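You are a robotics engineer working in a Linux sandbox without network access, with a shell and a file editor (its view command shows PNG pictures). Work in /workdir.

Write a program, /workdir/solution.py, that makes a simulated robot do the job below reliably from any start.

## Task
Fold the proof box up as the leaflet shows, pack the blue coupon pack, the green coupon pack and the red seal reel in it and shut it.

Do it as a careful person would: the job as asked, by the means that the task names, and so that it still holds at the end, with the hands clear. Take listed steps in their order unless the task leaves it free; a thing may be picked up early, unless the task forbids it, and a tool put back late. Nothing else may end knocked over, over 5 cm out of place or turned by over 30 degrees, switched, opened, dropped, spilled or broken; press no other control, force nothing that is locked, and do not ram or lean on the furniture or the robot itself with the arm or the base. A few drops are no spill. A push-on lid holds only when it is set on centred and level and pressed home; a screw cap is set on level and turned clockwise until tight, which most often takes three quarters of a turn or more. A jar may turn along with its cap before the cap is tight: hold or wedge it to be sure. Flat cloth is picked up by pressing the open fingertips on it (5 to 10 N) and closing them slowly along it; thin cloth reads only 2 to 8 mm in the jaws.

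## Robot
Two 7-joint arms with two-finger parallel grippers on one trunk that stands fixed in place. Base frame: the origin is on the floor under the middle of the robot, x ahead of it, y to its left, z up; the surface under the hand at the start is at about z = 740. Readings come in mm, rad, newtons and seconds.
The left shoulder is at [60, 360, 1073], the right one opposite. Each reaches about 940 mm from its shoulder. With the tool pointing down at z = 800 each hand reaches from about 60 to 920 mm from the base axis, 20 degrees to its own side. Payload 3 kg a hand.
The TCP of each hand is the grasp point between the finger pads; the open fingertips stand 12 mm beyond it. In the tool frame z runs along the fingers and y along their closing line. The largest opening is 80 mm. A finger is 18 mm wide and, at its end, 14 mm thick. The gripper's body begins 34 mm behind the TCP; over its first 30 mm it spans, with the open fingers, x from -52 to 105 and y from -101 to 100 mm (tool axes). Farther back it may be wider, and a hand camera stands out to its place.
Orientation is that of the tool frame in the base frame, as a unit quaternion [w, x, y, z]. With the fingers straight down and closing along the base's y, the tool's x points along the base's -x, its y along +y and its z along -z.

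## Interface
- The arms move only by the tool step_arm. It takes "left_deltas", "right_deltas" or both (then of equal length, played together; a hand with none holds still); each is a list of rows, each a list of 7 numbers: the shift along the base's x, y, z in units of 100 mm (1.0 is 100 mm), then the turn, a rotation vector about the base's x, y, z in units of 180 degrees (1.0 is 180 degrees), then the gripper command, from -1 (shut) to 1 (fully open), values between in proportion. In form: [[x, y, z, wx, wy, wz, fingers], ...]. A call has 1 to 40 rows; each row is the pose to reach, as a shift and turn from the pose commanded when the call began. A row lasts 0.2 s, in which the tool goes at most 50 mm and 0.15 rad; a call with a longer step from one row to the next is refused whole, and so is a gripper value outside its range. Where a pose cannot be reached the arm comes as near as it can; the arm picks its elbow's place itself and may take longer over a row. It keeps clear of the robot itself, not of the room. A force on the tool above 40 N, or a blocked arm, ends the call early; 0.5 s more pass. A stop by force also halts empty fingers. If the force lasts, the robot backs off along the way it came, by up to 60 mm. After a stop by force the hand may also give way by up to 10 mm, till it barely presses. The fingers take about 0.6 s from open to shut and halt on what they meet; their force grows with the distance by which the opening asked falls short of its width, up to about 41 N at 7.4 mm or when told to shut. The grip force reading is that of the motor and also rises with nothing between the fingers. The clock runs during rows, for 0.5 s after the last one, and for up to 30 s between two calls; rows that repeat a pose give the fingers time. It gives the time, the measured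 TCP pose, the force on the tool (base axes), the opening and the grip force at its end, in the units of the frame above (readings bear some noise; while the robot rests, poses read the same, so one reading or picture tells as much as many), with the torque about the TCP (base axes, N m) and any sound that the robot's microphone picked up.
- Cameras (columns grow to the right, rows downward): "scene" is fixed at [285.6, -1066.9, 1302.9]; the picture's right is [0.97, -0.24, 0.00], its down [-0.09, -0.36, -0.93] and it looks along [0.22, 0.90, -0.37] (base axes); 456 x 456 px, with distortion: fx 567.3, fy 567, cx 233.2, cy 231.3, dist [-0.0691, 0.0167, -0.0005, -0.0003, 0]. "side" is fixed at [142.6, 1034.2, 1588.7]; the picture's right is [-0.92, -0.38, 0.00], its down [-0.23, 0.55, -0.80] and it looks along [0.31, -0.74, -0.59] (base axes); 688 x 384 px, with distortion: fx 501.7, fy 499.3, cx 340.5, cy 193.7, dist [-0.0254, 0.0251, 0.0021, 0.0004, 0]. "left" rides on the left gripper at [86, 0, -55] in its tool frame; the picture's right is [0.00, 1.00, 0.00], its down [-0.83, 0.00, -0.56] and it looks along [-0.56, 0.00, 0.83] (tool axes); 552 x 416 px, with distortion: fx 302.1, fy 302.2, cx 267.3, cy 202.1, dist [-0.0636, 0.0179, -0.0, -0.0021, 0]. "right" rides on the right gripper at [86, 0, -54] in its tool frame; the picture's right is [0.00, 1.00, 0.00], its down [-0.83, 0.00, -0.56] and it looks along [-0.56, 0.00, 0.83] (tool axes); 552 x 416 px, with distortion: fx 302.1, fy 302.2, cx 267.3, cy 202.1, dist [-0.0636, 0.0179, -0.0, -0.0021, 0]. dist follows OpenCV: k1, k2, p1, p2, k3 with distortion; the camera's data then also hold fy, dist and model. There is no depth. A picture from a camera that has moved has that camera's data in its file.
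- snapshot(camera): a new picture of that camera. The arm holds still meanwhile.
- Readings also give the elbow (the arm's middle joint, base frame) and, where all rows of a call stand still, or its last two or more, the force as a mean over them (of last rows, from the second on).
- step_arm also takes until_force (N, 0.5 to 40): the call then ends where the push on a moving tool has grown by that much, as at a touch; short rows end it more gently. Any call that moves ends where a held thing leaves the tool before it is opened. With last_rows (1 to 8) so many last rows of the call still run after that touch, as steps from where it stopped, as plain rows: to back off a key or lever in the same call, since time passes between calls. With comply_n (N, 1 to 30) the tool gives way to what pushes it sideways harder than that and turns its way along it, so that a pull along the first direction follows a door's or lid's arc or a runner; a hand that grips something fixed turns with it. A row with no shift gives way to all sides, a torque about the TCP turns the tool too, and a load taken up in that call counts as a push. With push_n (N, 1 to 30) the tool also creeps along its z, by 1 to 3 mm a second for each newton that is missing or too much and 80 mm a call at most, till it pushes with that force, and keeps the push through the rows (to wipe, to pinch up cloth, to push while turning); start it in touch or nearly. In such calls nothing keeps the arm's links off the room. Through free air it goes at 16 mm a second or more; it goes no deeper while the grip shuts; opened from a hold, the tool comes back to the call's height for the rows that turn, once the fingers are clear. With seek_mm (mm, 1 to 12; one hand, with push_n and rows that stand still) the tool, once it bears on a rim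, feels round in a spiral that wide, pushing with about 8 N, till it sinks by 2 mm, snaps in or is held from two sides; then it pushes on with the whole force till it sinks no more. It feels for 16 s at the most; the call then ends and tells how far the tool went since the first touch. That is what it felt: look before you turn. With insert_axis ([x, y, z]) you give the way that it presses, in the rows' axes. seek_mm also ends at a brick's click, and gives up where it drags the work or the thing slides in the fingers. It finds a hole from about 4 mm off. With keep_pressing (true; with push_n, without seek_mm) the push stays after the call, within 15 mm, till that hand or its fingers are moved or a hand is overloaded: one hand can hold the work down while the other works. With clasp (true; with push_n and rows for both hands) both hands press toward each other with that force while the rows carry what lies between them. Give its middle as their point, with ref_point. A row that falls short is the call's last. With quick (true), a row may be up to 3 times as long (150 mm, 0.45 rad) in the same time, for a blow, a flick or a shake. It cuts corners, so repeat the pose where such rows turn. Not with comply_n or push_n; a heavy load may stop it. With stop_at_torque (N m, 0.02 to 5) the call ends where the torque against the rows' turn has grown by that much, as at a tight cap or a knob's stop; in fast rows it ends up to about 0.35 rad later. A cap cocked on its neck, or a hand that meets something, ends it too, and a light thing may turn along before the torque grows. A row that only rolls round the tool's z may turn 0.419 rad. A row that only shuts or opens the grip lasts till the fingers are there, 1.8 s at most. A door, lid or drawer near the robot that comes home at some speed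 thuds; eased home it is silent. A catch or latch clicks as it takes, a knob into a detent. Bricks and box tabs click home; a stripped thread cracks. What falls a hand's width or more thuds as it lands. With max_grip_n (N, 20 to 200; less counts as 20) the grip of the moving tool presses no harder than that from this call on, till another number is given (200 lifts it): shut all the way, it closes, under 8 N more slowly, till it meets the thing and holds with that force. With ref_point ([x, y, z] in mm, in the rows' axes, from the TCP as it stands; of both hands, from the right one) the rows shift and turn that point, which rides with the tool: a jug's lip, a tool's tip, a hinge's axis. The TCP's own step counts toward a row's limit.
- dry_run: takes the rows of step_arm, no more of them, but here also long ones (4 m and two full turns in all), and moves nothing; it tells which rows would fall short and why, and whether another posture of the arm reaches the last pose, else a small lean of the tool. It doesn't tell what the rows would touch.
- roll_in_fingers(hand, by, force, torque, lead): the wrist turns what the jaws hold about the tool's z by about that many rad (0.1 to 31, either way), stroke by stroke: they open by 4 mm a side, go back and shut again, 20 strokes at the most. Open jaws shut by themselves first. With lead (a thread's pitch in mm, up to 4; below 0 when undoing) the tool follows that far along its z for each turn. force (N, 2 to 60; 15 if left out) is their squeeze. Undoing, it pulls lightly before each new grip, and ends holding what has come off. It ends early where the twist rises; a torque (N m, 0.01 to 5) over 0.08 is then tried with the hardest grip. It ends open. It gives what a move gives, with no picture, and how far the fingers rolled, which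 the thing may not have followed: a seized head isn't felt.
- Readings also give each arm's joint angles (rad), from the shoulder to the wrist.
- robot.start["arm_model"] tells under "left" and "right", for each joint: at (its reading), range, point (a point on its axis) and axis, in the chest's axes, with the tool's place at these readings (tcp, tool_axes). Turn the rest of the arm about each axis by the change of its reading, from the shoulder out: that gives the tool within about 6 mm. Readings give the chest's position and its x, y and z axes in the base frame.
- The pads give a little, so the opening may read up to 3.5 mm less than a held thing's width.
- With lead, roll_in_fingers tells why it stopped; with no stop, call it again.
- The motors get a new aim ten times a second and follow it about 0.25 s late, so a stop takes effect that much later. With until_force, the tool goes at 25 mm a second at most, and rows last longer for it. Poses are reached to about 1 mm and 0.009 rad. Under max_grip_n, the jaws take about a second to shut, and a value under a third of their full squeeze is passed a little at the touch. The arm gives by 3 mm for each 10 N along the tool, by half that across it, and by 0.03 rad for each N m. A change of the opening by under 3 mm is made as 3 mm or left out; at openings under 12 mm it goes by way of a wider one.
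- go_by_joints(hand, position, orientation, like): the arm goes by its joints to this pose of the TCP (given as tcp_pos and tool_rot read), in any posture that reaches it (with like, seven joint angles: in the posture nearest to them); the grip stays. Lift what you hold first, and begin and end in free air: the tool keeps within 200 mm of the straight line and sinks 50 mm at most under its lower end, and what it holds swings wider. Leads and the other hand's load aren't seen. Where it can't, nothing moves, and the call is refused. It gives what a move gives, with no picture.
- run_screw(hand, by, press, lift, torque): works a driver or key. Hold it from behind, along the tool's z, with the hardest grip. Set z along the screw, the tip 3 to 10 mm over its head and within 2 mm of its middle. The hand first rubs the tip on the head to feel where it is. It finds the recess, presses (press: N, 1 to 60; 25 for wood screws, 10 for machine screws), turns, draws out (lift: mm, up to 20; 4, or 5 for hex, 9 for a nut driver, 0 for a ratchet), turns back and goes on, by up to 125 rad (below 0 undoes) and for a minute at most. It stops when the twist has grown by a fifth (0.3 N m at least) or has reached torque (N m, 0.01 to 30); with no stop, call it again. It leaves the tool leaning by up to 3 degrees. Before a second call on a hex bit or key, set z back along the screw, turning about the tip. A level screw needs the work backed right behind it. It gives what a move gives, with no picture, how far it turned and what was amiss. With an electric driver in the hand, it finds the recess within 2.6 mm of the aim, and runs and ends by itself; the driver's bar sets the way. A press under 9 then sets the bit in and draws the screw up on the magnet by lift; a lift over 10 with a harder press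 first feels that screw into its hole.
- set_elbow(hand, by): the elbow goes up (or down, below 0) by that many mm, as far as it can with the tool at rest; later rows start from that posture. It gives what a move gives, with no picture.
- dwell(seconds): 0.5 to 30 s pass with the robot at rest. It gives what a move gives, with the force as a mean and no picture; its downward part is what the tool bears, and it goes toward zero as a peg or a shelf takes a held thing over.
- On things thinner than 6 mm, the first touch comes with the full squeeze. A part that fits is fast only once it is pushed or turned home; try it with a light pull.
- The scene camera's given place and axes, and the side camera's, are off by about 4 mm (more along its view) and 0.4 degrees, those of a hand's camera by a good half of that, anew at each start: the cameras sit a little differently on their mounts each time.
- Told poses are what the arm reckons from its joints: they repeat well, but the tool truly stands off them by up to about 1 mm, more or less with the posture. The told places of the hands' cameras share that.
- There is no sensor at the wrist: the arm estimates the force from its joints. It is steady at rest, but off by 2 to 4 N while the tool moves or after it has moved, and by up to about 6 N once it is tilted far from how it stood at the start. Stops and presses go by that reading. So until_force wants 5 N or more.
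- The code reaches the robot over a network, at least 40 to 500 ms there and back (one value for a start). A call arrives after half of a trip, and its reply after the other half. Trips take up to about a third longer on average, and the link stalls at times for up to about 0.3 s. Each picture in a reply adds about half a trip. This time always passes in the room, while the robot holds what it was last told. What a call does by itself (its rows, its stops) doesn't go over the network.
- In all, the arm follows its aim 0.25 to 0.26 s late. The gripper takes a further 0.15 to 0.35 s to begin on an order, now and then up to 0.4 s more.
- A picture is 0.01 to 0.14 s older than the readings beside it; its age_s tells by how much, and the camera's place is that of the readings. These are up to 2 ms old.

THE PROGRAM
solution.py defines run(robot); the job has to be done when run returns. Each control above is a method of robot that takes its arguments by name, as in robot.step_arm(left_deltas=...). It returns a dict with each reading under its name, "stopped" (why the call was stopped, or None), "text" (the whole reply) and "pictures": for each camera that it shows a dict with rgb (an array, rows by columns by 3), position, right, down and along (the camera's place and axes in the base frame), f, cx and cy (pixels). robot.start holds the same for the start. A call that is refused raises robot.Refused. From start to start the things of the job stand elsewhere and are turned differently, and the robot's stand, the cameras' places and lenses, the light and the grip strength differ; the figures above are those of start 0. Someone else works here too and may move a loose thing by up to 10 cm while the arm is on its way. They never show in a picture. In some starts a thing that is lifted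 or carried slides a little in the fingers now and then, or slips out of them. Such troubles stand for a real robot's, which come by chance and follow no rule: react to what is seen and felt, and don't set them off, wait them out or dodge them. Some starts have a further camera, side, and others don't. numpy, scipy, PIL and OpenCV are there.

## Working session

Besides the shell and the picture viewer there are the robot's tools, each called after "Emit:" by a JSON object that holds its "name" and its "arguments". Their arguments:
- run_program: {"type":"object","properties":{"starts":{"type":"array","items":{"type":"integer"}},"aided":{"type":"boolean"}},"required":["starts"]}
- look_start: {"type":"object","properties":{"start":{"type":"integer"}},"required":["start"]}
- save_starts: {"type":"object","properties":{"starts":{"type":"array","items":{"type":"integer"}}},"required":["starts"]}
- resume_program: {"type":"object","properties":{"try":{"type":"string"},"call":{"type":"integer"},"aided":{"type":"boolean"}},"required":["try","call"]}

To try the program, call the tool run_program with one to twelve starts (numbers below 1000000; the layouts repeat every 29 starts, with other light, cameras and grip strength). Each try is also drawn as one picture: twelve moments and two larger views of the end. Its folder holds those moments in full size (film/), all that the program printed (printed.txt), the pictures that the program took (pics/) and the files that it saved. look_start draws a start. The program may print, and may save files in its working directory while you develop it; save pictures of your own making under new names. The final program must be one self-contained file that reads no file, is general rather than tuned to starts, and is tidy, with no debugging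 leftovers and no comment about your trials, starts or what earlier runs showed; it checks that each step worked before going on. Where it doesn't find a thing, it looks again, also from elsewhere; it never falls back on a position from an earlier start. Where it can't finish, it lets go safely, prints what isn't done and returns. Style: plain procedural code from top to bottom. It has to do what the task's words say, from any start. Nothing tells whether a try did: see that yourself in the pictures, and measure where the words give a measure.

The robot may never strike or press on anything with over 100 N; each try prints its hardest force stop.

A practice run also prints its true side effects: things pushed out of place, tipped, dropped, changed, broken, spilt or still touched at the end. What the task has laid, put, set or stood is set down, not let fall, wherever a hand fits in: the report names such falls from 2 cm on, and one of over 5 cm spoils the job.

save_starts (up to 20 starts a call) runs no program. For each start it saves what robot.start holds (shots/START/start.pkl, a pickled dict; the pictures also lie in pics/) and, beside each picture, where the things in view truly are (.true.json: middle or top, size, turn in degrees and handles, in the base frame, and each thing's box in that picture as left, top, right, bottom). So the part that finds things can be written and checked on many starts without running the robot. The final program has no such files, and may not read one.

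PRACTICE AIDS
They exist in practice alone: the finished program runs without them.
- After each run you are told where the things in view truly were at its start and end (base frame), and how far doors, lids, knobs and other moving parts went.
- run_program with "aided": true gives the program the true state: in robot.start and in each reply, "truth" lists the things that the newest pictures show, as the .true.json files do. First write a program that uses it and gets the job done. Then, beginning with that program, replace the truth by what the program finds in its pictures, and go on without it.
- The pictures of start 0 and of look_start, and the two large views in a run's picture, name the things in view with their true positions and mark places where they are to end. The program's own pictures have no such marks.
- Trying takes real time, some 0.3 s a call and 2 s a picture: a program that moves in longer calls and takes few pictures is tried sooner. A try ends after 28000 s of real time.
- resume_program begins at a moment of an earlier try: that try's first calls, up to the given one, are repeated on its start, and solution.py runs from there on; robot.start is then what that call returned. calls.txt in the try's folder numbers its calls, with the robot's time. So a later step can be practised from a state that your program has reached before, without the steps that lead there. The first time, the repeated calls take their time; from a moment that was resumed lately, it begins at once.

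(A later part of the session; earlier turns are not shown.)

```bash
cd /workdir; for s in 1 4 19 26 27 8 20 0 2 5 6 9; do echo "== $s"; grep -n "TROUBLE\|thud\|force\|out of reach\|go_by_joints\|: the \|back_wall_seen" runs/105_start$s/dbg.txt | cut -c1-260; done
```

```text
== 1
6:  #80 go_by_joints left 
12:  #209 [351] persist/roll_front/latch stopped in row 9 (right hand): the force on the tool changed by as much as was asked; the commanded  heard: click, click ('r', [440.0, -199.0, 758.0], [1.0, 0.8, 3.1])
13:  #216 go_by_joints right 
15:  #241 back_wall_seen 55 true 50 22.5
16:  #244 back_wall_seen 85 true 82 21.2
17:  #255 go_by_joints left 
18:  #256 go_by_joints right 
20:  #286 go_by_joints right 
22:  #316 go_by_joints left 
24:  #346 go_by_joints left 
38:  #434 back_wall_seen 55 true 53 16.8
39:  #437 back_wall_seen 80 true 82 22.7
40:  #458 go_by_joints left 
== 4
6:  #81 go_by_joints left 
11:  #192 [376] do_the_job/persist/roll_front stopped in row 15 (right hand): the held thing left the tool; the commanded pose is now the measured ('r', [576.0, -191.0, 767.0], [2.7, 1.8, 0.7])
12:  #199 [391] persist/roll_front/latch stopped in row 11 (right hand): the force on the tool changed by as much as was asked; the commanded heard: click, click ('r', [578.0, -198.0, 758.0], [0.8, 2.7, 2.8])
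14:  #230 back_wall_seen 45 true 46 29.2
15:  #233 back_wall_seen 80 true 82 28.9
16:  #244 go_by_joints left 
18:  #278 go_by_joints right 
32:  #402 [786] persist/pack/set_down stopped in row 5 (right hand): the held thing left the tool; the commanded pose is now the measured  ('r', [546.0, -419.0, 826.0], [3.7, 1.5, 0.1])
33:pack red seal reel: stopped in row 5 (right hand): the held thing left the tool; the commanded pose is now the measured one
34:  TROUBLE 402 [('pack', 756), ('set_down', 736), ('go', 176), ('move', 171)]
40:  #466 back_wall_seen 55 true 51 16.4
41:  #469 back_wall_seen 80 true 82 23.1
== 19
7:  #95 go_by_joints left 
12:  #215 [357] persist/roll_front/latch stopped in row 11 (right hand): the force on the tool changed by as much as was asked; the commanded heard: click, click ('r', [507.0, -193.0, 758.0], [-0.9, 0.9, -2.2])
14:  #234 [386] swing_back_wall_up/start_lid/pry stopped in row 5 (right hand): the force on the tool passed its limit at 40 N (the readings are from ('l', [516.0, 237.0, 753.0], [0.3, 0.9, 0.8])
15:fold back wall: stopped in row 5 (right hand): the force on the tool passed its limit at 40 N (the readings are from after the stop); the commanded pose is now the measured one
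16:  TROUBLE 234 [('fold_back_wall', 1184), ('swing_back_wall_up', 1158), ('start_lid', 1135), ('pry', 895), ('go', 176), ('move', 171)]
18:  #266 back_wall_seen 55 true 50 24.4
19:  #269 back_wall_seen 85 true 90 23.4
20:  #280 go_by_joints left 
22:  #310 go_by_joints right 
25:  #368 go_by_joints left 
39:  #457 back_wall_seen 55 true 53 16.7
40:  #460 back_wall_seen 80 true 82 23.6
41:  #480 go_by_joints left 
== 26
11:  #208 [340] do_the_job/persist/roll_front stopped in row 15 (right hand): the held thing left the tool; the commanded pose is now the measured ('r', [573.0, -194.0, 770.0], [-1.5, 0.7, 2.5])
12:  #229 [376] persist/roll_front/latch stopped in row 8 (right hand): the force on the tool changed by as much as was asked; the commanded  heard: click, click ('r', [572.0, -199.0, 757.0], [-0.5, 0.7, 0.7])
14:  #258 back_wall_seen 45 true 41 37.2
15:  #261 back_wall_seen 75 true 76 38.6
17:  #305 go_by_joints right 
20:  #363 go_by_joints left 
34:  #452 back_wall_seen 55 true 50 19.6
35:  #455 back_wall_seen 80 true 76 26.7
36:  #476 go_by_joints left 
== 27
11:  #200 [346] do_the_job/persist/roll_front stopped in row 15 (right hand): the held thing left the tool; the commanded pose is now the measured ('r', [569.0, -192.0, 767.0], [0.3, 0.9, 1.9])
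12:  #207 [358] persist/roll_front/latch stopped in row 10 (right hand): the force on the tool changed by as much as was asked; the commanded heard: click, click ('r', [571.0, -199.0, 758.0], [-0.8, 0.7, 0.6])
14:  #239 back_wall_seen 60 true 60 14.3
15:  #242 back_wall_seen 85 true 90 12.8
16:  #253 go_by_joints left 
18:  #283 go_by_joints right 
25:  #367 [626] persist/pack/set_down stopped in row 3 (left hand): the held thing left the tool; the commanded pose is now the measured o ('l', [735.0, 326.0, 826.0], [0.2, -1.1, 0.6])
26:pack blue coupon pack: stopped in row 3 (left hand): the held thing left the tool; the commanded pose is now the measured one
27:  TROUBLE 367 [('pack', 756), ('set_down', 735), ('go', 176), ('move', 171)]
32:  #411 go_by_joints left 
36:  #426 [716] persist/pack/set_down stopped in row 5 (left hand): the held thing left the tool; the commanded pose is now the measured o ('l', [535.0, 333.0, 828.0], [-0.6, -0.4, 0.7])
37:pack green coupon pack: stopped in row 5 (left hand): the held thing left the tool; the commanded pose is now the measured one
38:  TROUBLE 426 [('pack', 756), ('set_down', 736), ('go', 176), ('move', 171)]
48:  #517 back_wall_seen 60 true 51 15.4
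49:  #520 back_wall_seen 85 true 82 21.1
== 8
6:  #81 go_by_joints left 
8:  #113 go_by_joints left 
10:  #156 go_by_joints left 
13:  #196 [337] do_the_job/persist/roll_front stopped in row 15 (right hand): the held thing left the tool; the commanded pose is now the measured ('r', [444.0, -189.0, 767.0], [0.6, 1.0, -0.3])
14:  #203 [352] persist/roll_front/latch stopped in row 12 (right hand): the force on the tool changed by as much as was asked; the commanded heard: click, click ('r', [445.0, -196.0, 757.0], [-2.7, 1.1, 6.4])
15:  #210 go_by_joints right 
17:  #235 back_wall_seen 50 true 50 26.5
18:  #238 back_wall_seen 85 true 82 25.8
19:  #249 go_by_joints left 
20:  #250 go_by_joints right 
22:  #281 go_by_joints right 
25:  #339 go_by_joints left 
38:  #415 go_by_joints right 
40:  #428 back_wall_seen 55 true 51 17.1
41:  #431 back_wall_seen 80 true 82 22.5
42:  #452 go_by_joints left 
== 20
5:park green coupon pack: the green coupon pack has moved
6:  TROUBLE 32 [('park', 795), ('pick', 721)]
12:  #122 go_by_joints left 
17:  #233 [381] do_the_job/persist/roll_front stopped in row 15 (right hand): the held thing left the tool; the commanded pose is now the measured ('r', [482.0, -188.0, 767.0], [1.8, -0.7, -1.0])
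18:  #240 [394] persist/roll_front/latch stopped in row 10 (right hand): the force on the tool changed by as much as was asked; the commanded heard: click, click ('r', [482.0, -196.0, 758.0], [-2.0, 0.5, 0.9])
19:  #247 go_by_joints right 
21:  #272 back_wall_seen 55 true 50 20.8
22:  #275 back_wall_seen 85 true 90 19.0
23:  #286 go_by_joints left 
25:  #317 go_by_joints right 
28:  #375 go_by_joints left 
42:  #463 back_wall_seen 55 true 53 16.1
43:  #466 back_wall_seen 80 true 82 22.1
44:  #486 go_by_joints left 
46:  #498 go_by_joints left 
== 0
7:  #97 go_by_joints left 
12:  #216 [364] persist/roll_front/latch stopped in row 11 (right hand): the force on the tool changed by as much as was asked; the commanded heard: click, click ('r', [563.0, -202.0, 758.0], [-0.3, -0.2, 2.1])
14:  #247 back_wall_seen 55 true 55 20.3
15:  #250 back_wall_seen 85 true 90 19.0
16:  #261 go_by_joints left 
18:  #292 go_by_joints right 
34:  #437 back_wall_seen 55 true 53 16.1
35:  #440 back_wall_seen 80 true 82 22.2
== 2
10:  #194 [344] do_the_job/persist/roll_front stopped in row 8 (right hand): the held thing left the tool; the commanded pose is now the measured  ('r', [498.0, -195.0, 760.0], [0.8, -0.8, 1.4])
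11:  #198 [351] persist/roll_front/latch stopped in row 10 (right hand): the force on the tool changed by as much as was asked; the commanded heard: click, click ('r', [499.0, -196.0, 760.0], [1.1, -1.9, -0.3])
13:  #229 back_wall_seen 50 true 51 26.9
14:  #232 back_wall_seen 85 true 82 26.1
15:  #243 go_by_joints left 
17:  #274 go_by_joints right 
20:  #333 go_by_joints left 
32:  #397 [699] persist/pack/set_down stopped in row 3 (right hand): the held thing left the tool; the commanded pose is now the measured  ('r', [589.0, -455.0, 827.0], [2.0, -0.2, -1.5])
33:pack red seal reel: stopped in row 3 (right hand): the held thing left the tool; the commanded pose is now the measured one
34:  TROUBLE 397 [('pack', 756), ('set_down', 735), ('go', 176), ('move', 171)]
40:  #449 back_wall_seen 55 true 51 15.9
41:  #452 back_wall_seen 85 true 82 21.6
42:  #470 go_by_joints left 
== 5
6:  #56 go_by_joints left 
7:  #60 go_by_joints left 
8:  #65 go_by_joints left 
10:  #96 go_by_joints left 
15:  #214 [344] persist/roll_front/latch stopped in row 10 (right hand): the force on the tool changed by as much as was asked; the commanded heard: click, click ('r', [559.0, -202.0, 758.0], [-1.2, 1.3, 0.4])
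17:  #245 back_wall_seen 55 true 55 28.7
18:  #248 back_wall_seen 85 true 90 28.4
19:  #259 go_by_joints left 
21:  #291 go_by_joints right 
37:  #436 back_wall_seen 55 true 51 17.5
38:  #439 back_wall_seen 85 true 82 23.9
39:  #457 go_by_joints left 
== 6
9:  #121 go_by_joints left 
14:  #247 [406] persist/roll_front/latch stopped in row 8 (right hand): the force on the tool changed by as much as was asked; the commanded  heard: click, click ('r', [564.0, -199.0, 758.0], [0.0, -1.8, 3.6])
16:  #276 back_wall_seen 50 true 50 28.1
17:  #279 back_wall_seen 85 true 90 27.1
18:  #290 go_by_joints left 
20:  #320 go_by_joints right 
36:  #468 back_wall_seen 55 true 51 16.5
37:  #471 back_wall_seen 80 true 82 22.6
38:  #489 go_by_joints left 
== 9
7:  #95 go_by_joints left 
12:  #212 [346] persist/roll_front/latch stopped in row 9 (right hand): the force on the tool changed by as much as was asked; the commanded  heard: click, click ('r', [477.0, -202.0, 758.0], [-2.4, 1.3, 1.9])
13:  #219 go_by_joints right 
15:  #233 [376] swing_back_wall_up/start_lid/pry stopped in row 1 (right hand): the force on the tool passed its limit at 40 N (the readings are from ('l', [484.0, 228.0, 753.0], [-1.0, -0.6, 0.7])
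16:fold back wall: stopped in row 1 (right hand): the force on the tool passed its limit at 40 N (the readings are from after the stop); the commanded pose is now the measured one
17:  TROUBLE 233 [('fold_back_wall', 1184), ('swing_back_wall_up', 1158), ('start_lid', 1135), ('pry', 905), ('go', 176), ('move', 171)]
19:  #265 back_wall_seen 55 true 58 21.0
20:  #268 back_wall_seen 85 true 81.4 19.7
21:  #279 go_by_joints left 
23:  #310 go_by_joints right 
26:  #368 go_by_joints left 
34:pack green coupon pack: the green coupon pack has moved
35:  TROUBLE 405 [('pack', 754), ('pick', 721)]
45:  #474 back_wall_seen 55 true 51 16.3
46:  #477 back_wall_seen 80 true 82 23.0
47:  #498 go_by_joints left 
49:  #510 go_by_joints left 
51:  #522 go_by_joints left 
```

View /workdir/runs/105_start27/film.png

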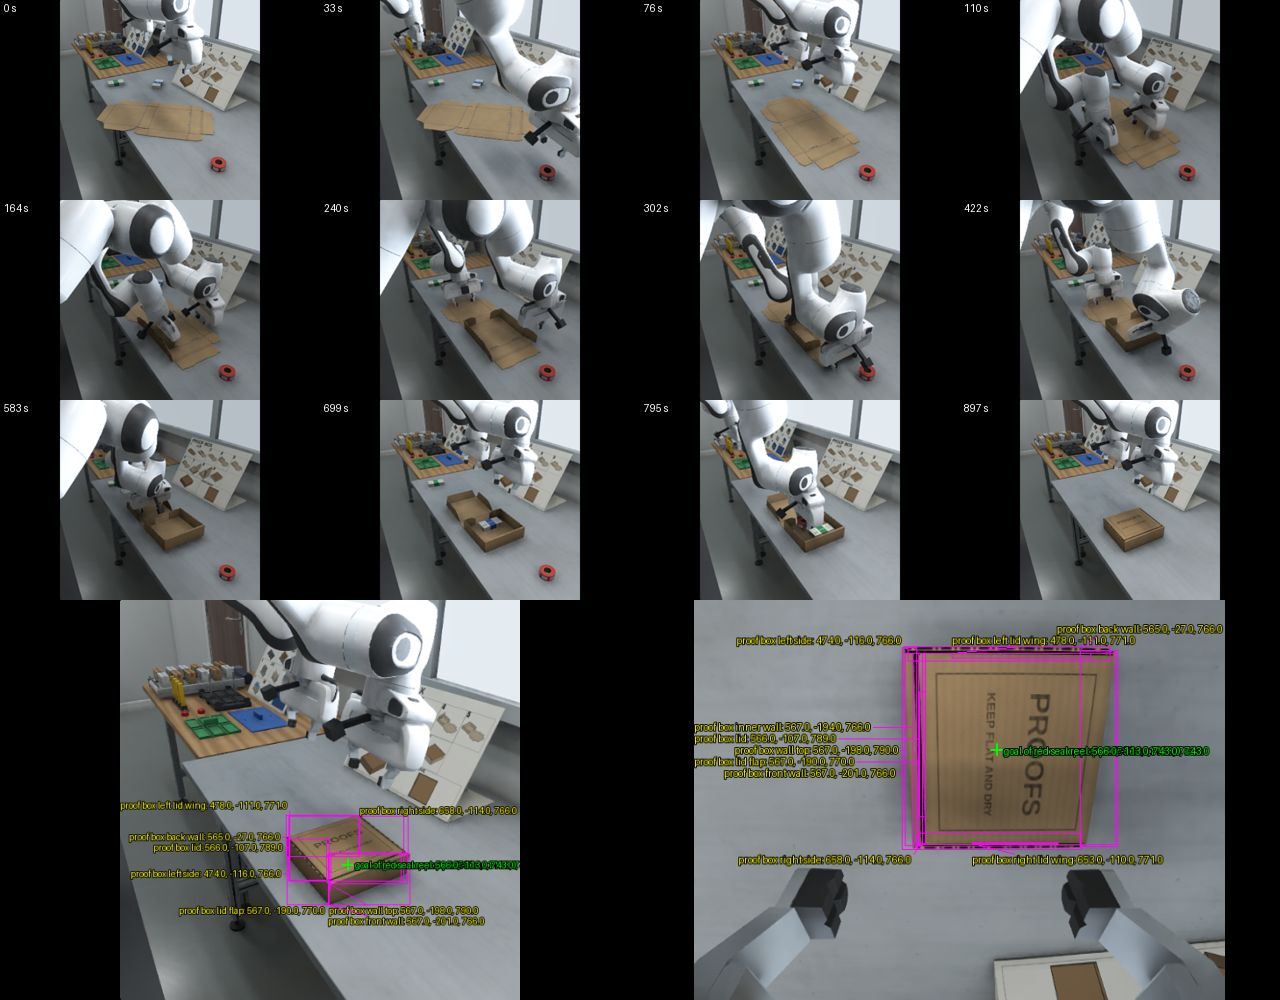

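Emit:
{"name": "run_program", "arguments": {"starts": [40,43,44,46,50,53,57,39,52,51,41,32], "aided": true}}

```text
start 40: the program ran to its end; ended at 766 s after 483 calls; force stops 4, the hardest at 46 N; side effects: none; picture: runs/106_start40/film.png
truly, at the start (base frame, mm): proof box middle [628.0, -116.0, 741.0], turned 0.0 degrees; blue coupon pack middle [494.0, 314.0, 750.0], turned -9.0 degrees; proof box inside top [628.0, -114.0, 743.0], turned 0.0 degrees; green coupon pack middle [624.0, 422.0, 750.0], turned 106.0 degrees; red seal reel middle [526.0, -359.0, 751.0], turned -50.0 degrees; proof box left lid wing middle [523.0, 104.0, 741.0], turned to 0.0 degrees (shut 90.0, open 0.0); proof box lid flap middle [629.0, 202.0, 741.0], turned to 0.0 degrees (shut 90.0, open 0.0); proof box lid middle [628.0, 101.0, 741.0], turned to 0.0 degrees (shut 90.0, open 0.0); proof box wall top middle [627.0, -254.0, 741.0], turned to -0.0 degrees (shut 90.0, open 0.0); proof box front wall middle [628.0, -226.0, 741.0], turned to -0.0 degrees (shut 90.0, open 0.0); proof box inner wall middle [627.0, -281.0, 741.0], turned to 0.0 degrees (shut 90.0, open 0.0); proof box left front ear middle [512.0, -228.0, 741.0], turned to -0.0 degrees (shut 90.0, open 0.0); proof box left back ear middle [513.0, -5.0, 741.0], turned to 0.0 degrees (shut 90.0, open 0.0); proof box left side middle [512.0, -115.0, 741.0], turned to 0.0 degrees (shut 90.0, open 0.0); proof box right front ear middle [743.0, -228.0, 741.0], turned to -0.0 degrees (shut 90.0, open 0.0); proof box back wall middle [628.0, -5.0, 741.0], turned to -0.0 degrees (shut 90.0, open 0.0)
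truly, at the end (base frame, mm): proof box middle [572.0, -208.0, 741.0], turned 0.0 degrees; blue coupon pack middle [588.0, -163.0, 753.0], turned 0.0 degrees; proof box inside top [572.0, -207.0, 743.0], turned 0.0 degrees; green coupon pack middle [600.0, -228.0, 753.0], turned -180.0 degrees; red seal reel middle [519.0, -220.0, 754.0], turned -50.0 degrees; proof box lid flap middle [573.0, 41.0, 884.0], turned to 66.4 degrees (shut 90.0, open 0.0); proof box lid middle [573.0, -15.0, 812.0], turned to 20.1 degrees (shut 90.0, open 0.0); proof box right lid wing middle [660.0, -25.0, 828.0], turned to 89.4 degrees (shut 90.0, open 0.0); proof box left lid wing middle [485.0, -25.0, 828.0], turned to 88.7 degrees (shut 90.0, open 0.0); proof box wall top middle [572.0, -292.0, 790.0], turned to 89.7 degrees (shut 90.0, open 0.0); proof box inner wall middle [572.0, -288.0, 766.0], turned to 89.4 degrees (shut 90.0, open 0.0); proof box front wall middle [572.0, -295.0, 766.0], turned to 89.4 degrees (shut 90.0, open 0.0); proof box right side middle [664.0, -209.0, 766.0], turned to 89.3 degrees (shut 90.0, open 0.0); proof box right front ear middle [635.0, -292.0, 766.0], turned to 89.6 degrees (shut 90.0, open 0.0); proof box left front ear middle [510.0, -292.0, 766.0], turned to 89.6 degrees (shut 90.0, open 0.0); proof box left side middle [481.0, -208.0, 766.0], turned to 89.3 degrees (shut 90.0, open 0.0)
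truly, parts that move: proof box left lid wing turns from 90 (shut) to 0 (open) degrees: 0 at the start, 0 to 151.1 on the way, 88.7 at the end; proof box lid flap turns from 90 (shut) to 0 (open) degrees: 0 at the start, 0 to 115.1 on the way, 66.4 at the end; proof box lid turns from 90 (shut) to 0 (open) degrees: 0 at the start, -0.4 to 110.1 on the way, 20.1 at the end; proof box wall top turns from 90 (shut) to 0 (open) degrees: -0 at the start, -0 to 97.3 on the way, 89.7 at the end; proof box front wall turns from 90 (shut) to 0 (open) degrees: -0 at the start, -0 to 91.8 on the way, 89.4 at the end; proof box inner wall turns from 90 (shut) to 0 (open) degrees: 0 at the start, 0 to 107.3 on the way, 89.4 at the end; proof box left front ear turns from 90 (shut) to 0 (open) degrees: -0 at the start, -26.3 to 143.6 on the way, 89.6 at the end; proof box left back ear turns from 90 (shut) to 0 (open) degrees: 0 at the start, -26.3 to 152.8 on the way, 88 at the end
RESULT the lid is not shut

start 43: the program ran to its end; ended at 765 s after 455 calls; force stops 0; side effects: none; picture: runs/106_start43/film.png
truly, at the start (base frame, mm): proof box middle [497.0, -33.0, 741.0], turned -29.0 degrees; blue coupon pack middle [480.0, 397.0, 750.0], turned 120.0 degrees; proof box inside top [498.0, -31.0, 743.0], turned -29.0 degrees; green coupon pack middle [646.0, 411.0, 750.0], turned -151.0 degrees; red seal reel middle [464.0, -294.0, 751.0], turned -19.0 degrees; proof box right front ear middle [543.0, -187.0, 741.0], turned to -0.0 degrees (shut 90.0, open 0.0); proof box right side middle [598.0, -89.0, 741.0], turned to 0.0 degrees (shut 90.0, open 0.0); proof box left lid wing middle [512.0, 210.0, 741.0], turned to 0.0 degrees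 (shut 90.0, open 0.0); proof box lid flap middle [652.0, 244.0, 741.0], turned to 0.0 degrees (shut 90.0, open 0.0); proof box front wall middle [443.0, -130.0, 741.0], turned to -0.0 degrees (shut 90.0, open 0.0); proof box wall top middle [430.0, -153.0, 741.0], turned to -0.0 degrees (shut 90.0, open 0.0); proof box inner wall middle [417.0, -177.0, 741.0], turned to 0.0 degrees (shut 90.0, open 0.0); proof box lid middle [603.0, 156.0, 741.0], turned to 0.0 degrees (shut 90.0, open 0.0); proof box right back ear middle [652.0, 7.0, 741.0], turned to 0.0 degrees (shut 90.0, open 0.0); proof box left back ear middle [450.0, 120.0, 741.0], turned to 0.0 degrees (shut 90.0, open 0.0); proof box back wall middle [551.0, 64.0, 741.0], turned to -0.0 degrees (shut 90.0, open 0.0)
truly, at the end (base frame, mm): proof box middle [506.0, -116.0, 741.0], turned 1.0 degrees; blue coupon pack middle [519.0, -72.0, 753.0], turned -178.0 degrees; proof box inside top [506.0, -114.0, 743.0], turned 1.0 degrees; green coupon pack middle [531.0, -142.0, 753.0], turned -178.0 degrees; red seal reel middle [453.0, -134.0, 754.0], turned -20.0 degrees; proof box wall top middle [507.0, -200.0, 790.0], turned to 85.8 degrees (shut 90.0, open 0.0); proof box lid middle [506.0, -109.0, 790.0], turned to 92.6 degrees (shut 90.0, open 0.0); proof box lid flap middle [507.0, -191.0, 770.0], turned to 87.0 degrees (shut 90.0, open 0.0); proof box inner wall middle [507.0, -196.0, 766.0], turned to 93.3 degrees (shut 90.0, open 0.0); proof box front wall middle [507.0, -203.0, 766.0], turned to 89.4 degrees (shut 90.0, open 0.0); proof box right front ear middle [570.0, -199.0, 766.0], turned to 89.6 degrees (shut 90.0, open 0.0); proof box right lid wing middle [593.0, -111.0, 771.0], turned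 to 89.0 degrees (shut 90.0, open 0.0); proof box left front ear middle [444.0, -200.0, 766.0], turned to 89.6 degrees (shut 90.0, open 0.0); proof box right side middle [598.0, -115.0, 766.0], turned to 89.2 degrees (shut 90.0, open 0.0); proof box left lid wing middle [418.0, -113.0, 771.0], turned to 88.6 degrees (shut 90.0, open 0.0); proof box left side middle [414.0, -117.0, 766.0], turned to 89.2 degrees (shut 90.0, open 0.0)
truly, parts that move: proof box right front ear turns from 90 (shut) to 0 (open) degrees: -0 at the start, -26.2 to 143 on the way, 89.6 at the end; proof box right side turns from 90 (shut) to 0 (open) degrees: 0 at the start, 0 to 145.5 on the way, 89.2 at the end; proof box left lid wing turns from 90 (shut) to 0 (open) degrees: 0 at the start, 0 to 151.3 on the way, 88.6 at the end; proof box lid flap turns from 90 (shut) to 0 (open) degrees: 0 at the start, 0 to 121.2 on the way, 87 at the end; proof box front wall turns from 90 (shut) to 0 (open) degrees: -0 at the start, -0 to 91.8 on the way, 89.4 at the end; proof box wall top turns from 90 (shut) to 0 (open) degrees: -0 at the start, -0 to 97.3 on the way, 85.8 at the end; proof box inner wall turns from 90 (shut) to 0 (open) degrees: 0 at the start, 0 to 107.9 on the way, 93.3 at the end; proof box lid turns from 90 (shut) to 0 (open) degrees: 0 at the start, -0.1 to 92.6 on the way, 92.6 at the end
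RESULT None

start 44: the program ran to its end; ended at 841 s after 489 calls; force stops 0; side effects: none; picture: runs/106_start44/film.png
truly, at the start (base frame, mm): proof box middle [541.0, -59.0, 741.0], turned 2.0 degrees; blue coupon pack middle [509.0, 328.0, 750.0], turned -37.0 degrees; proof box inside top [541.0, -57.0, 743.0], turned 2.0 degrees; green coupon pack middle [733.0, 297.0, 750.0], turned 72.0 degrees; red seal reel middle [469.0, -321.0, 751.0], turned -50.0 degrees; proof box lid flap middle [527.0, 258.0, 741.0], turned to 0.0 degrees (shut 90.0, open 0.0); proof box right front ear middle [661.0, -166.0, 741.0], turned to -0.0 degrees (shut 90.0, open 0.0); proof box right lid wing middle [637.0, 165.0, 741.0], turned to 0.0 degrees (shut 90.0, open 0.0); proof box lid middle [532.0, 158.0, 741.0], turned to 0.0 degrees (shut 90.0, open 0.0); proof box wall top middle [547.0, -197.0, 741.0], turned to -0.0 degrees (shut 90.0, open 0.0); proof box inner wall middle [548.0, -223.0, 741.0], turned to 0.0 degrees (shut 90.0, open 0.0); proof box front wall middle [546.0, -169.0, 741.0], turned to -0.0 degrees (shut 90.0, open 0.0); proof box right side middle [656.0, -54.0, 741.0], turned to 0.0 degrees (shut 90.0, open 0.0); proof box left lid wing middle [426.0, 156.0, 741.0], turned to 0.0 degrees (shut 90.0, open 0.0); proof box left front ear middle [430.0, -176.0, 741.0], turned to -0.0 degrees (shut 90.0, open 0.0); proof box right back ear middle [651.0, 57.0, 741.0], turned to 0.0 degrees (shut 90.0, open 0.0)
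truly, at the end (base frame, mm): proof box middle [503.0, -111.0, 741.0], turned 1.0 degrees; blue coupon pack middle [518.0, -68.0, 753.0], turned 1.0 degrees; proof box inside top [503.0, -109.0, 743.0], turned 1.0 degrees; green coupon pack middle [532.0, -137.0, 753.0], turned -179.0 degrees; red seal reel middle [449.0, -129.0, 754.0], turned -50.0 degrees; proof box wall top middle [503.0, -194.0, 790.0], turned to 89.9 degrees (shut 90.0, open 0.0); proof box lid middle [502.0, -104.0, 789.0], turned to 93.0 degrees (shut 90.0, open 0.0); proof box lid flap middle [503.0, -186.0, 769.0], turned to 86.6 degrees (shut 90.0, open 0.0); proof box inner wall middle [503.0, -190.0, 766.0], turned to 89.3 degrees (shut 90.0, open 0.0); proof box front wall middle [504.0, -198.0, 766.0], turned to 89.4 degrees (shut 90.0, open 0.0); proof box right front ear middle [566.0, -193.0, 766.0], turned to 89.6 degrees (shut 90.0, open 0.0); proof box right lid wing middle [590.0, -106.0, 770.0], turned to 89.0 degrees (shut 90.0, open 0.0); proof box left front ear middle [441.0, -195.0, 766.0], turned to 89.6 degrees (shut 90.0, open 0.0); proof box right side middle [594.0, -110.0, 766.0], turned to 89.3 degrees (shut 90.0, open 0.0); proof box left lid wing middle [415.0, -108.0, 770.0], turned to 88.5 degrees (shut 90.0, open 0.0); proof box left side middle [411.0, -112.0, 766.0], turned to 89.3 degrees (shut 90.0, open 0.0)
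truly, parts that move: proof box lid flap turns from 90 (shut) to 0 (open) degrees: 0 at the start, 0 to 116.9 on the way, 86.6 at the end; proof box right front ear turns from 90 (shut) to 0 (open) degrees: -0 at the start, -25.8 to 144.3 on the way, 89.6 at the end; proof box right lid wing turns from 90 (shut) to 0 (open) degrees: 0 at the start, 0 to 152.2 on the way, 89 at the end; proof box lid turns from 90 (shut) to 0 (open) degrees: 0 at the start, -0.2 to 93 on the way, 93 at the end; proof box wall top turns from 90 (shut) to 0 (open) degrees: -0 at the start, -0 to 97.7 on the way, 89.9 at the end; proof box inner wall turns from 90 (shut) to 0 (open) degrees: 0 at the start, 0 to 101.5 on the way, 89.3 at the end; proof box front wall turns from 90 (shut) to 0 (open) degrees: -0 at the start, -0 to 91.2 on the way, 89.4 at the end; proof box right side turns from 90 (shut) to 0 (open) degrees: 0 at the start, 0 to 145.4 on the way, 89.3 at the end
RESULT None

start 46: the program ran to its end; ended at 216 s after 144 calls; force stops 1, the hardest at 40 N; side effects: none; picture: runs/106_start46/film.png
truly, at the start (base frame, mm): proof box middle [546.0, -36.0, 741.0], turned 39.0 degrees; blue coupon pack middle [479.0, 384.0, 750.0], turned -60.0 degrees; proof box inside top [545.0, -34.0, 743.0], turned 39.0 degrees; green coupon pack middle [701.0, 464.0, 750.0], turned 48.0 degrees; red seal reel middle [600.0, -280.0, 751.0], turned 174.0 degrees; proof box left side middle [456.0, -108.0, 741.0], turned to 0.0 degrees (shut 90.0, open 0.0); proof box front wall middle [615.0, -122.0, 741.0], turned to -0.0 degrees (shut 90.0, open 0.0); proof box left front ear middle [526.0, -196.0, 741.0], turned to -0.0 degrees (shut 90.0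, open 0.0); proof box wall top middle [633.0, -143.0, 741.0], turned to -0.0 degrees (shut 90.0, open 0.0); proof box inner wall middle [649.0, -164.0, 741.0], turned to -0.0 degrees (shut 90.0, open 0.0); proof box back wall middle [476.0, 51.0, 741.0], turned to -0.0 degrees (shut 90.0, open 0.0); proof box left back ear middle [387.0, -22.0, 741.0], turned to 0.0 degrees (shut 90.0, open 0.0); proof box right side middle [636.0, 37.0, 741.0], turned to 0.0 degrees (shut 90.0, open 0.0); proof box right front ear middle [706.0, -51.0, 741.0], turned to -0.0 degrees (shut 90.0, open 0.0); proof box right back ear middle [567.0, 123.0, 741.0], turned to 0.0 degrees (shut 90.0, open 0.0); proof box lid middle [410.0, 133.0, 741.0], turned to -0.0 degrees (shut 90.0, open 0.0)
truly, at the end (base frame, mm): proof box middle [409.0, -121.0, 741.0], turned 1.0 degrees; blue coupon pack middle [479.0, 384.0, 750.0], turned -60.0 degrees; proof box inside top [409.0, -119.0, 743.0], turned 1.0 degrees; green coupon pack middle [701.0, 464.0, 750.0], turned 48.0 degrees; red seal reel middle [625.0, -308.0, 751.0], turned 174.0 degrees; proof box lid middle [406.0, 95.0, 741.0], turned to 0.0 degrees (shut 90.0, open 0.0); proof box left side middle [316.0, -122.0, 766.0], turned to 86.6 degrees (shut 90.0, open 0.0); proof box front wall middle [410.0, -232.0, 742.0], turned to 0.0 degrees (shut 90.0, open 0.0); proof box left front ear middle [311.0, -234.0, 765.0], turned to -13.1 degrees (shut 90.0, open 0.0); proof box right lid wing middle [512.0, 100.0, 742.0], turned to 0.3 degrees (shut 90.0, open 0.0); proof box wall top middle [411.0, -259.0, 742.0], turned to 0.3 degrees (shut 90.0, open 0.0); proof box lid flap middle [405.0, 196.0, 742.0], turned to 0.2 degrees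 (shut 90.0, open 0.0); proof box back wall middle [408.0, -10.0, 741.0], turned to -0.0 degrees (shut 90.0, open 0.0); proof box right side middle [525.0, -119.0, 742.0], turned to 0.1 degrees (shut 90.0, open 0.0); proof box left back ear middle [309.0, -13.0, 765.0], turned to -13.1 degrees (shut 90.0, open 0.0); proof box inner wall middle [411.0, -286.0, 742.0], turned to -0.0 degrees (shut 90.0, open 0.0)
truly, parts that move: proof box left side turns from 90 (shut) to 0 (open) degrees: 0 at the start, -4.3 to 146.5 on the way, 86.6 at the end; proof box front wall turns from 90 (shut) to 0 (open) degrees: -0 at the start, -0 to 0.1 on the way, 0 at the end; proof box left front ear turns from 90 (shut) to 0 (open) degrees: -0 at the start, -27.9 to 0.1 on the way, -13.1 at the end; proof box wall top turns from 90 (shut) to 0 (open) degrees: -0 at the start, -0 to 0.3 on the way, 0.3 at the end; proof box inner wall turns from 90 (shut) to 0 (open) degrees: -0 at the start, -0 to -0 on the way, -0 at the end; proof box back wall turns from 90 (shut) to 0 (open) degrees: -0 at the start, -0.1 to 0.2 on the way, -0 at the end; proof box left back ear turns from 90 (shut) to 0 (open) degrees: 0 at the start, -27.9 to 0 on the way, -13.1 at the end; proof box right side turns from 90 (shut) to 0 (open) degrees: 0 at the start, 0 to 0.1 on the way, 0.1 at the end
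RESULT the far side is not up; the box is not folded, packed or shut

start 50: the program ran to its end; ended at 753 s after 459 calls; force stops 0; side effects: none; picture: runs/106_start50/film.png
truly, at the start (base frame, mm): proof box middle [426.0, -175.0, 741.0], turned -9.0 degrees; blue coupon pack middle [400.0, 258.0, 750.0], turned -104.0 degrees; proof box inside top [427.0, -173.0, 743.0], turned -9.0 degrees; green coupon pack middle [611.0, 285.0, 750.0], turned 125.0 degrees; red seal reel middle [553.0, -418.0, 751.0], turned -169.0 degrees; proof box lid flap middle [474.0, 139.0, 741.0], turned to 0.0 degrees (shut 90.0, open 0.0); proof box right front ear middle [524.0, -303.0, 741.0], turned to -0.0 degrees (shut 90.0, open 0.0); proof box lid middle [459.0, 39.0, 741.0], turned to 0.0 degrees (shut 90.0, open 0.0); proof box right lid wing middle [564.0, 27.0, 741.0], turned to 0.0 degrees (shut 90.0, open 0.0); proof box inner wall middle [402.0, -338.0, 741.0], turned to 0.0 degrees (shut 90.0, open 0.0); proof box wall top middle [406.0, -311.0, 741.0], turned to -0.0 degrees (shut 90.0, open 0.0); proof box front wall middle [410.0, -284.0, 741.0], turned to -0.0 degrees (shut 90.0, open 0.0); proof box left lid wing middle [355.0, 58.0, 741.0], turned to 0.0 degrees (shut 90.0, open 0.0); proof box right side middle [541.0, -192.0, 741.0], turned to 0.0 degrees (shut 90.0, open 0.0); proof box back wall middle [443.0, -65.0, 741.0], turned to -0.0 degrees (shut 90.0, open 0.0); proof box right back ear middle [557.0, -83.0, 741.0], turned to 0.0 degrees (shut 90.0, open 0.0)
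truly, at the end (base frame, mm): proof box middle [503.0, -110.0, 741.0], turned -1.0 degrees; blue coupon pack middle [521.0, -69.0, 753.0], turned -1.0 degrees; proof box inside top [503.0, -108.0, 743.0], turned -1.0 degrees; green coupon pack middle [532.0, -138.0, 753.0], turned 179.0 degrees; red seal reel middle [449.0, -127.0, 754.0], turned -169.0 degrees; proof box wall top middle [502.0, -194.0, 790.0], turned to 89.1 degrees (shut 90.0, open 0.0); proof box lid middle [503.0, -103.0, 790.0], turned to 92.6 degrees (shut 90.0, open 0.0); proof box lid flap middle [502.0, -185.0, 770.0], turned to 86.9 degrees (shut 90.0, open 0.0); proof box inner wall middle [502.0, -190.0, 766.0], turned to 90.1 degrees (shut 90.0, open 0.0); proof box front wall middle [502.0, -197.0, 766.0], turned to 89.4 degrees (shut 90.0, open 0.0); proof box right front ear middle [564.0, -195.0, 766.0], turned to 89.6 degrees (shut 90.0, open 0.0); proof box right lid wing middle [590.0, -108.0, 771.0], turned to 88.9 degrees (shut 90.0, open 0.0); proof box right side middle [595.0, -112.0, 766.0], turned to 89.2 degrees (shut 90.0, open 0.0); proof box left front ear middle [439.0, -193.0, 766.0], turned to 89.6 degrees (shut 90.0, open 0.0); proof box left lid wing middle [415.0, -105.0, 771.0], turned to 88.4 degrees (shut 90.0, open 0.0); proof box left side middle [411.0, -109.0, 766.0], turned to 89.2 degrees (shut 90.0, open 0.0)
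truly, parts that move: proof box lid flap turns from 90 (shut) to 0 (open) degrees: 0 at the start, 0 to 117 on the way, 86.9 at the end; proof box right front ear turns from 90 (shut) to 0 (open) degrees: -0 at the start, -24.3 to 143.5 on the way, 89.6 at the end; proof box lid turns from 90 (shut) to 0 (open) degrees: 0 at the start, -0.1 to 92.7 on the way, 92.6 at the end; proof box right lid wing turns from 90 (shut) to 0 (open) degrees: 0 at the start, 0 to 151.8 on the way, 88.9 at the end; proof box inner wall turns from 90 (shut) to 0 (open) degrees: 0 at the start, 0 to 102.2 on the way, 90.1 at the end; proof box wall top turns from 90 (shut) to 0 (open) degrees: -0 at the start, -0 to 97.6 on the way, 89.1 at the end; proof box front wall turns from 90 (shut) to 0 (open) degrees: -0 at the start, -0 to 91.8 on the way, 89.4 at the end; proof box left lid wing turns from 90 (shut) to 0 (open) degrees: 0 at the start, 0 to 150.9 on the way, 88.4 at the end
RESULT None

start 53: the program ran to its end; ended at 737 s after 460 calls; force stops 1, the hardest at 40 N; side effects: none; picture: runs/106_start53/film.png
truly, at the start (base frame, mm): proof box middle [457.0, -14.0, 741.0], turned 3.0 degrees; blue coupon pack middle [438.0, 463.0, 750.0], turned 38.0 degrees; proof box inside top [457.0, -12.0, 743.0], turned 3.0 degrees; green coupon pack middle [585.0, 456.0, 750.0], turned -105.0 degrees; red seal reel middle [471.0, -294.0, 751.0], turned 42.0 degrees; proof box right front ear middle [579.0, -119.0, 741.0], turned to -0.0 degrees (shut 90.0, open 0.0); proof box right side middle [573.0, -7.0, 741.0], turned to 0.0 degrees (shut 90.0, open 0.0); proof box front wall middle [464.0, -125.0, 741.0], turned to -0.0 degrees (shut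 90.0, open 0.0); proof box wall top middle [465.0, -152.0, 741.0], turned to -0.0 degrees (shut 90.0, open 0.0); proof box inner wall middle [467.0, -179.0, 741.0], turned to 0.0 degrees (shut 90.0, open 0.0); proof box right back ear middle [566.0, 103.0, 741.0], turned to 0.0 degrees (shut 90.0, open 0.0); proof box left front ear middle [349.0, -133.0, 741.0], turned to -0.0 degrees (shut 90.0, open 0.0); proof box back wall middle [451.0, 97.0, 741.0], turned to -0.0 degrees (shut 90.0, open 0.0); proof box lid flap middle [439.0, 303.0, 741.0], turned to 0.0 degrees (shut 90.0, open 0.0); proof box left side middle [342.0, -21.0, 741.0], turned to -0.0 degrees (shut 90.0, open 0.0); proof box right lid wing middle [550.0, 211.0, 741.0], turned to 0.0 degrees (shut 90.0, open 0.0)
truly, at the end (base frame, mm): proof box middle [503.0, -116.0, 741.0], turned 0.0 degrees; blue coupon pack middle [518.0, -73.0, 753.0], turned 1.0 degrees; proof box inside top [503.0, -114.0, 743.0], turned 0.0 degrees; green coupon pack middle [532.0, -144.0, 753.0], turned 0.0 degrees; red seal reel middle [450.0, -136.0, 754.0], turned 42.0 degrees; proof box wall top middle [503.0, -199.0, 790.0], turned to 88.4 degrees (shut 90.0, open 0.0); proof box lid middle [503.0, -109.0, 790.0], turned to 92.6 degrees (shut 90.0, open 0.0); proof box lid flap middle [503.0, -191.0, 770.0], turned to 87.0 degrees (shut 90.0, open 0.0); proof box inner wall middle [503.0, -195.0, 766.0], turned to 90.7 degrees (shut 90.0, open 0.0); proof box front wall middle [503.0, -203.0, 766.0], turned to 89.4 degrees (shut 90.0, open 0.0); proof box right front ear middle [566.0, -199.0, 766.0], turned to 89.6 degrees (shut 90.0, open 0.0); proof box right lid wing middle [590.0, -111.0, 771.0], turned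 to 88.4 degrees (shut 90.0, open 0.0); proof box left front ear middle [440.0, -199.0, 766.0], turned to 89.6 degrees (shut 90.0, open 0.0); proof box right side middle [594.0, -115.0, 766.0], turned to 89.2 degrees (shut 90.0, open 0.0); proof box left lid wing middle [415.0, -112.0, 771.0], turned to 88.4 degrees (shut 90.0, open 0.0); proof box left side middle [411.0, -116.0, 766.0], turned to 89.2 degrees (shut 90.0, open 0.0)
truly, parts that move: proof box right front ear turns from 90 (shut) to 0 (open) degrees: -0 at the start, -27.3 to 144.1 on the way, 89.6 at the end; proof box right side turns from 90 (shut) to 0 (open) degrees: 0 at the start, 0 to 145.9 on the way, 89.2 at the end; proof box front wall turns from 90 (shut) to 0 (open) degrees: -0 at the start, -0 to 91.3 on the way, 89.4 at the end; proof box wall top turns from 90 (shut) to 0 (open) degrees: -0 at the start, -0 to 97.4 on the way, 88.4 at the end; proof box inner wall turns from 90 (shut) to 0 (open) degrees: 0 at the start, 0 to 108.7 on the way, 90.7 at the end; proof box right back ear turns from 90 (shut) to 0 (open) degrees: 0 at the start, -27.2 to 153.1 on the way, 89.5 at the end; proof box left front ear turns from 90 (shut) to 0 (open) degrees: -0 at the start, -23.8 to 143.7 on the way, 89.6 at the end; proof box back wall turns from 90 (shut) to 0 (open) degrees: -0 at the start, -0.4 to 90.5 on the way, 87.4 at the end
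RESULT None

start 57: the program ran to its end; ended at 816 s after 512 calls; force stops 1, the hardest at 40 N; side effects: none; picture: runs/106_start57/film.png
truly, at the start (base frame, mm): proof box middle [550.0, -106.0, 741.0], turned 20.0 degrees; blue coupon pack middle [449.0, 277.0, 750.0], turned -150.0 degrees; proof box inside top [549.0, -105.0, 743.0], turned 20.0 degrees; green coupon pack middle [453.0, 384.0, 750.0], turned 171.0 degrees; red seal reel middle [481.0, -380.0, 751.0], turned -137.0 degrees; proof box lid flap middle [442.0, 192.0, 741.0], turned to 0.0 degrees (shut 90.0, open 0.0); proof box right lid wing middle [575.0, 136.0, 741.0], turned to 0.0 degrees (shut 90.0, open 0.0); proof box lid middle [476.0, 97.0, 741.0], turned to 0.0 degrees (shut 90.0, open 0.0); proof box front wall middle [587.0, -210.0, 741.0], turned to -0.0 degrees (shut 90.0, open 0.0); proof box wall top middle [596.0, -236.0, 741.0], turned to -0.0 degrees (shut 90.0, open 0.0); proof box inner wall middle [605.0, -262.0, 741.0], turned to 0.0 degrees (shut 90.0, open 0.0); leaflet middle [826.0, -185.0, 873.0], turned -77.0 degrees; proof box right front ear middle [696.0, -173.0, 741.0], turned to -0.0 degrees (shut 90.0, open 0.0); proof box left lid wing middle [376.0, 65.0, 741.0], turned to 0.0 degrees (shut 90.0, open 0.0); proof box left front ear middle [479.0, -251.0, 741.0], turned to -0.0 degrees (shut 90.0, open 0.0); proof box right back ear middle [621.0, 37.0, 741.0], turned to 0.0 degrees (shut 90.0, open 0.0)
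truly, at the end (base frame, mm): proof box middle [502.0, -118.0, 741.0], turned 0.0 degrees; blue coupon pack middle [516.0, -74.0, 753.0], turned -179.0 degrees; proof box inside top [502.0, -116.0, 743.0], turned 0.0 degrees; green coupon pack middle [528.0, -145.0, 753.0], turned -180.0 degrees; red seal reel middle [449.0, -136.0, 754.0], turned -140.0 degrees; proof box wall top middle [502.0, -201.0, 790.0], turned to 88.8 degrees (shut 90.0, open 0.0); proof box lid middle [502.0, -111.0, 790.0], turned to 92.6 degrees (shut 90.0, open 0.0); proof box lid flap middle [502.0, -193.0, 770.0], turned to 87.0 degrees (shut 90.0, open 0.0); proof box inner wall middle [502.0, -197.0, 766.0], turned to 90.4 degrees (shut 90.0, open 0.0); proof box front wall middle [502.0, -205.0, 766.0], turned to 89.4 degrees (shut 90.0, open 0.0); proof box right front ear middle [564.0, -201.0, 766.0], turned to 89.6 degrees (shut 90.0, open 0.0); proof box right lid wing middle [589.0, -114.0, 771.0], turned to 88.7 degrees (shut 90.0, open 0.0); proof box left front ear middle [439.0, -201.0, 766.0], turned to 89.6 degrees (shut 90.0, open 0.0); proof box right side middle [593.0, -118.0, 766.0], turned to 89.2 degrees (shut 90.0, open 0.0); proof box left lid wing middle [414.0, -114.0, 771.0], turned to 88.7 degrees (shut 90.0, open 0.0); proof box left side middle [410.0, -118.0, 766.0], turned to 89.2 degrees (shut 90.0, open 0.0)
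truly, parts that move: proof box lid flap turns from 90 (shut) to 0 (open) degrees: 0 at the start, 0 to 122 on the way, 87 at the end; proof box right lid wing turns from 90 (shut) to 0 (open) degrees: 0 at the start, 0 to 151.9 on the way, 88.7 at the end; proof box lid turns from 90 (shut) to 0 (open) degrees: 0 at the start, -0.1 to 92.6 on the way, 92.6 at the end; proof box front wall turns from 90 (shut) to 0 (open) degrees: -0 at the start, -0 to 92.9 on the way, 89.4 at the end; proof box wall top turns from 90 (shut) to 0 (open) degrees: -0 at the start, -0 to 97.3 on the way, 88.8 at the end; proof box inner wall turns from 90 (shut) to 0 (open) degrees: 0 at the start, 0 to 107.2 on the way, 90.4 at the end; proof box right front ear turns from 90 (shut) to 0 (open) degrees: -0 at the start, -26 to 142 on the way, 89.6 at the end; proof box left lid wing turns from 90 (shut) to 0 (open) degrees: 0 at the start, 0 to 151.7 on the way, 88.7 at the end
RESULT None

start 39: the program ran to its end; ended at 914 s after 484 calls; force stops 0; side effects: none; picture: runs/106_start39/film.png
truly, at the start (base frame, mm): proof box middle [547.0, 122.0, 741.0], turned -171.0 degrees; blue coupon pack middle [454.0, 400.0, 750.0], turned -104.0 degrees; proof box inside top [547.0, 120.0, 743.0], turned -171.0 degrees; green coupon pack middle [602.0, 393.0, 750.0], turned -20.0 degrees; red seal reel middle [532.0, -312.0, 751.0], turned 80.0 degrees; proof box inner wall middle [522.0, 285.0, 741.0], turned to 0.0 degrees (shut 90.0, open 0.0); proof box wall top middle [526.0, 258.0, 741.0], turned to -0.0 degrees (shut 90.0, open 0.0); proof box front wall middle [530.0, 231.0, 741.0], turned to -0.0 degrees (shut 90.0, open 0.0); proof box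 right front ear middle [416.0, 215.0, 741.0], turned to -0.0 degrees (shut 90.0, open 0.0); proof box left front ear middle [644.0, 250.0, 741.0], turned to -0.0 degrees (shut 90.0, open 0.0); proof box back wall middle [563.0, 12.0, 741.0], turned to -0.0 degrees (shut 90.0, open 0.0); proof box right back ear middle [449.0, -5.0, 741.0], turned to 0.0 degrees (shut 90.0, open 0.0); proof box lid middle [579.0, -92.0, 741.0], turned to 0.0 degrees (shut 90.0, open 0.0); proof box right lid wing middle [475.0, -111.0, 741.0], turned to 0.0 degrees (shut 90.0, open 0.0); proof box right side middle [432.0, 104.0, 741.0], turned to 0.0 degrees (shut 90.0, open 0.0); proof box left side middle [661.0, 139.0, 741.0], turned to 0.0 degrees (shut 90.0, open 0.0)
truly, at the end (base frame, mm): proof box middle [502.0, 114.0, 741.0], turned -180.0 degrees; blue coupon pack middle [517.0, 72.0, 753.0], turned 0.0 degrees; proof box inside top [502.0, 112.0, 743.0], turned -180.0 degrees; green coupon pack middle [528.0, 141.0, 753.0], turned -1.0 degrees; red seal reel middle [449.0, 133.0, 754.0], turned 80.0 degrees; proof box wall top middle [502.0, 198.0, 790.0], turned to 88.9 degrees (shut 90.0, open 0.0); proof box lid middle [502.0, 107.0, 789.0], turned to 92.7 degrees (shut 90.0, open 0.0); proof box lid flap middle [502.0, 189.0, 770.0], turned to 86.9 degrees (shut 90.0, open 0.0); proof box inner wall middle [502.0, 194.0, 766.0], turned to 90.3 degrees (shut 90.0, open 0.0); proof box front wall middle [502.0, 201.0, 766.0], turned to 89.4 degrees (shut 90.0, open 0.0); proof box left front ear middle [564.0, 198.0, 766.0], turned to 89.6 degrees (shut 90.0, open 0.0); proof box left lid wing middle [589.0, 111.0, 771.0], turned to 88.8 degrees (shut 90.0, open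 0.0); proof box right front ear middle [439.0, 197.0, 766.0], turned to 89.6 degrees (shut 90.0, open 0.0); proof box left side middle [594.0, 115.0, 766.0], turned to 89.2 degrees (shut 90.0, open 0.0); proof box right lid wing middle [415.0, 110.0, 771.0], turned to 88.1 degrees (shut 90.0, open 0.0); proof box right side middle [410.0, 114.0, 766.0], turned to 89.2 degrees (shut 90.0, open 0.0)
truly, parts that move: proof box inner wall turns from 90 (shut) to 0 (open) degrees: 0 at the start, 0 to 109.1 on the way, 90.3 at the end; proof box wall top turns from 90 (shut) to 0 (open) degrees: -0 at the start, -0 to 97.5 on the way, 88.9 at the end; proof box front wall turns from 90 (shut) to 0 (open) degrees: -0 at the start, -0 to 91.3 on the way, 89.4 at the end; proof box right front ear turns from 90 (shut) to 0 (open) degrees: -0 at the start, -19.1 to 144.3 on the way, 89.6 at the end; proof box left front ear turns from 90 (shut) to 0 (open) degrees: -0 at the start, -27.3 to 144.1 on the way, 89.6 at the end; proof box back wall turns from 90 (shut) to 0 (open) degrees: -0 at the start, -0.4 to 90.5 on the way, 87.3 at the end; proof box right back ear turns from 90 (shut) to 0 (open) degrees: 0 at the start, -19.1 to 154.1 on the way, 89.4 at the end; proof box lid turns from 90 (shut) to 0 (open) degrees: 0 at the start, -0.2 to 92.7 on the way, 92.7 at the end
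RESULT None

start 52: the program ran to its end; ended at 770 s after 478 calls; force stops 2, the hardest at 40 N; side effects: none; picture: runs/106_start52/film.png
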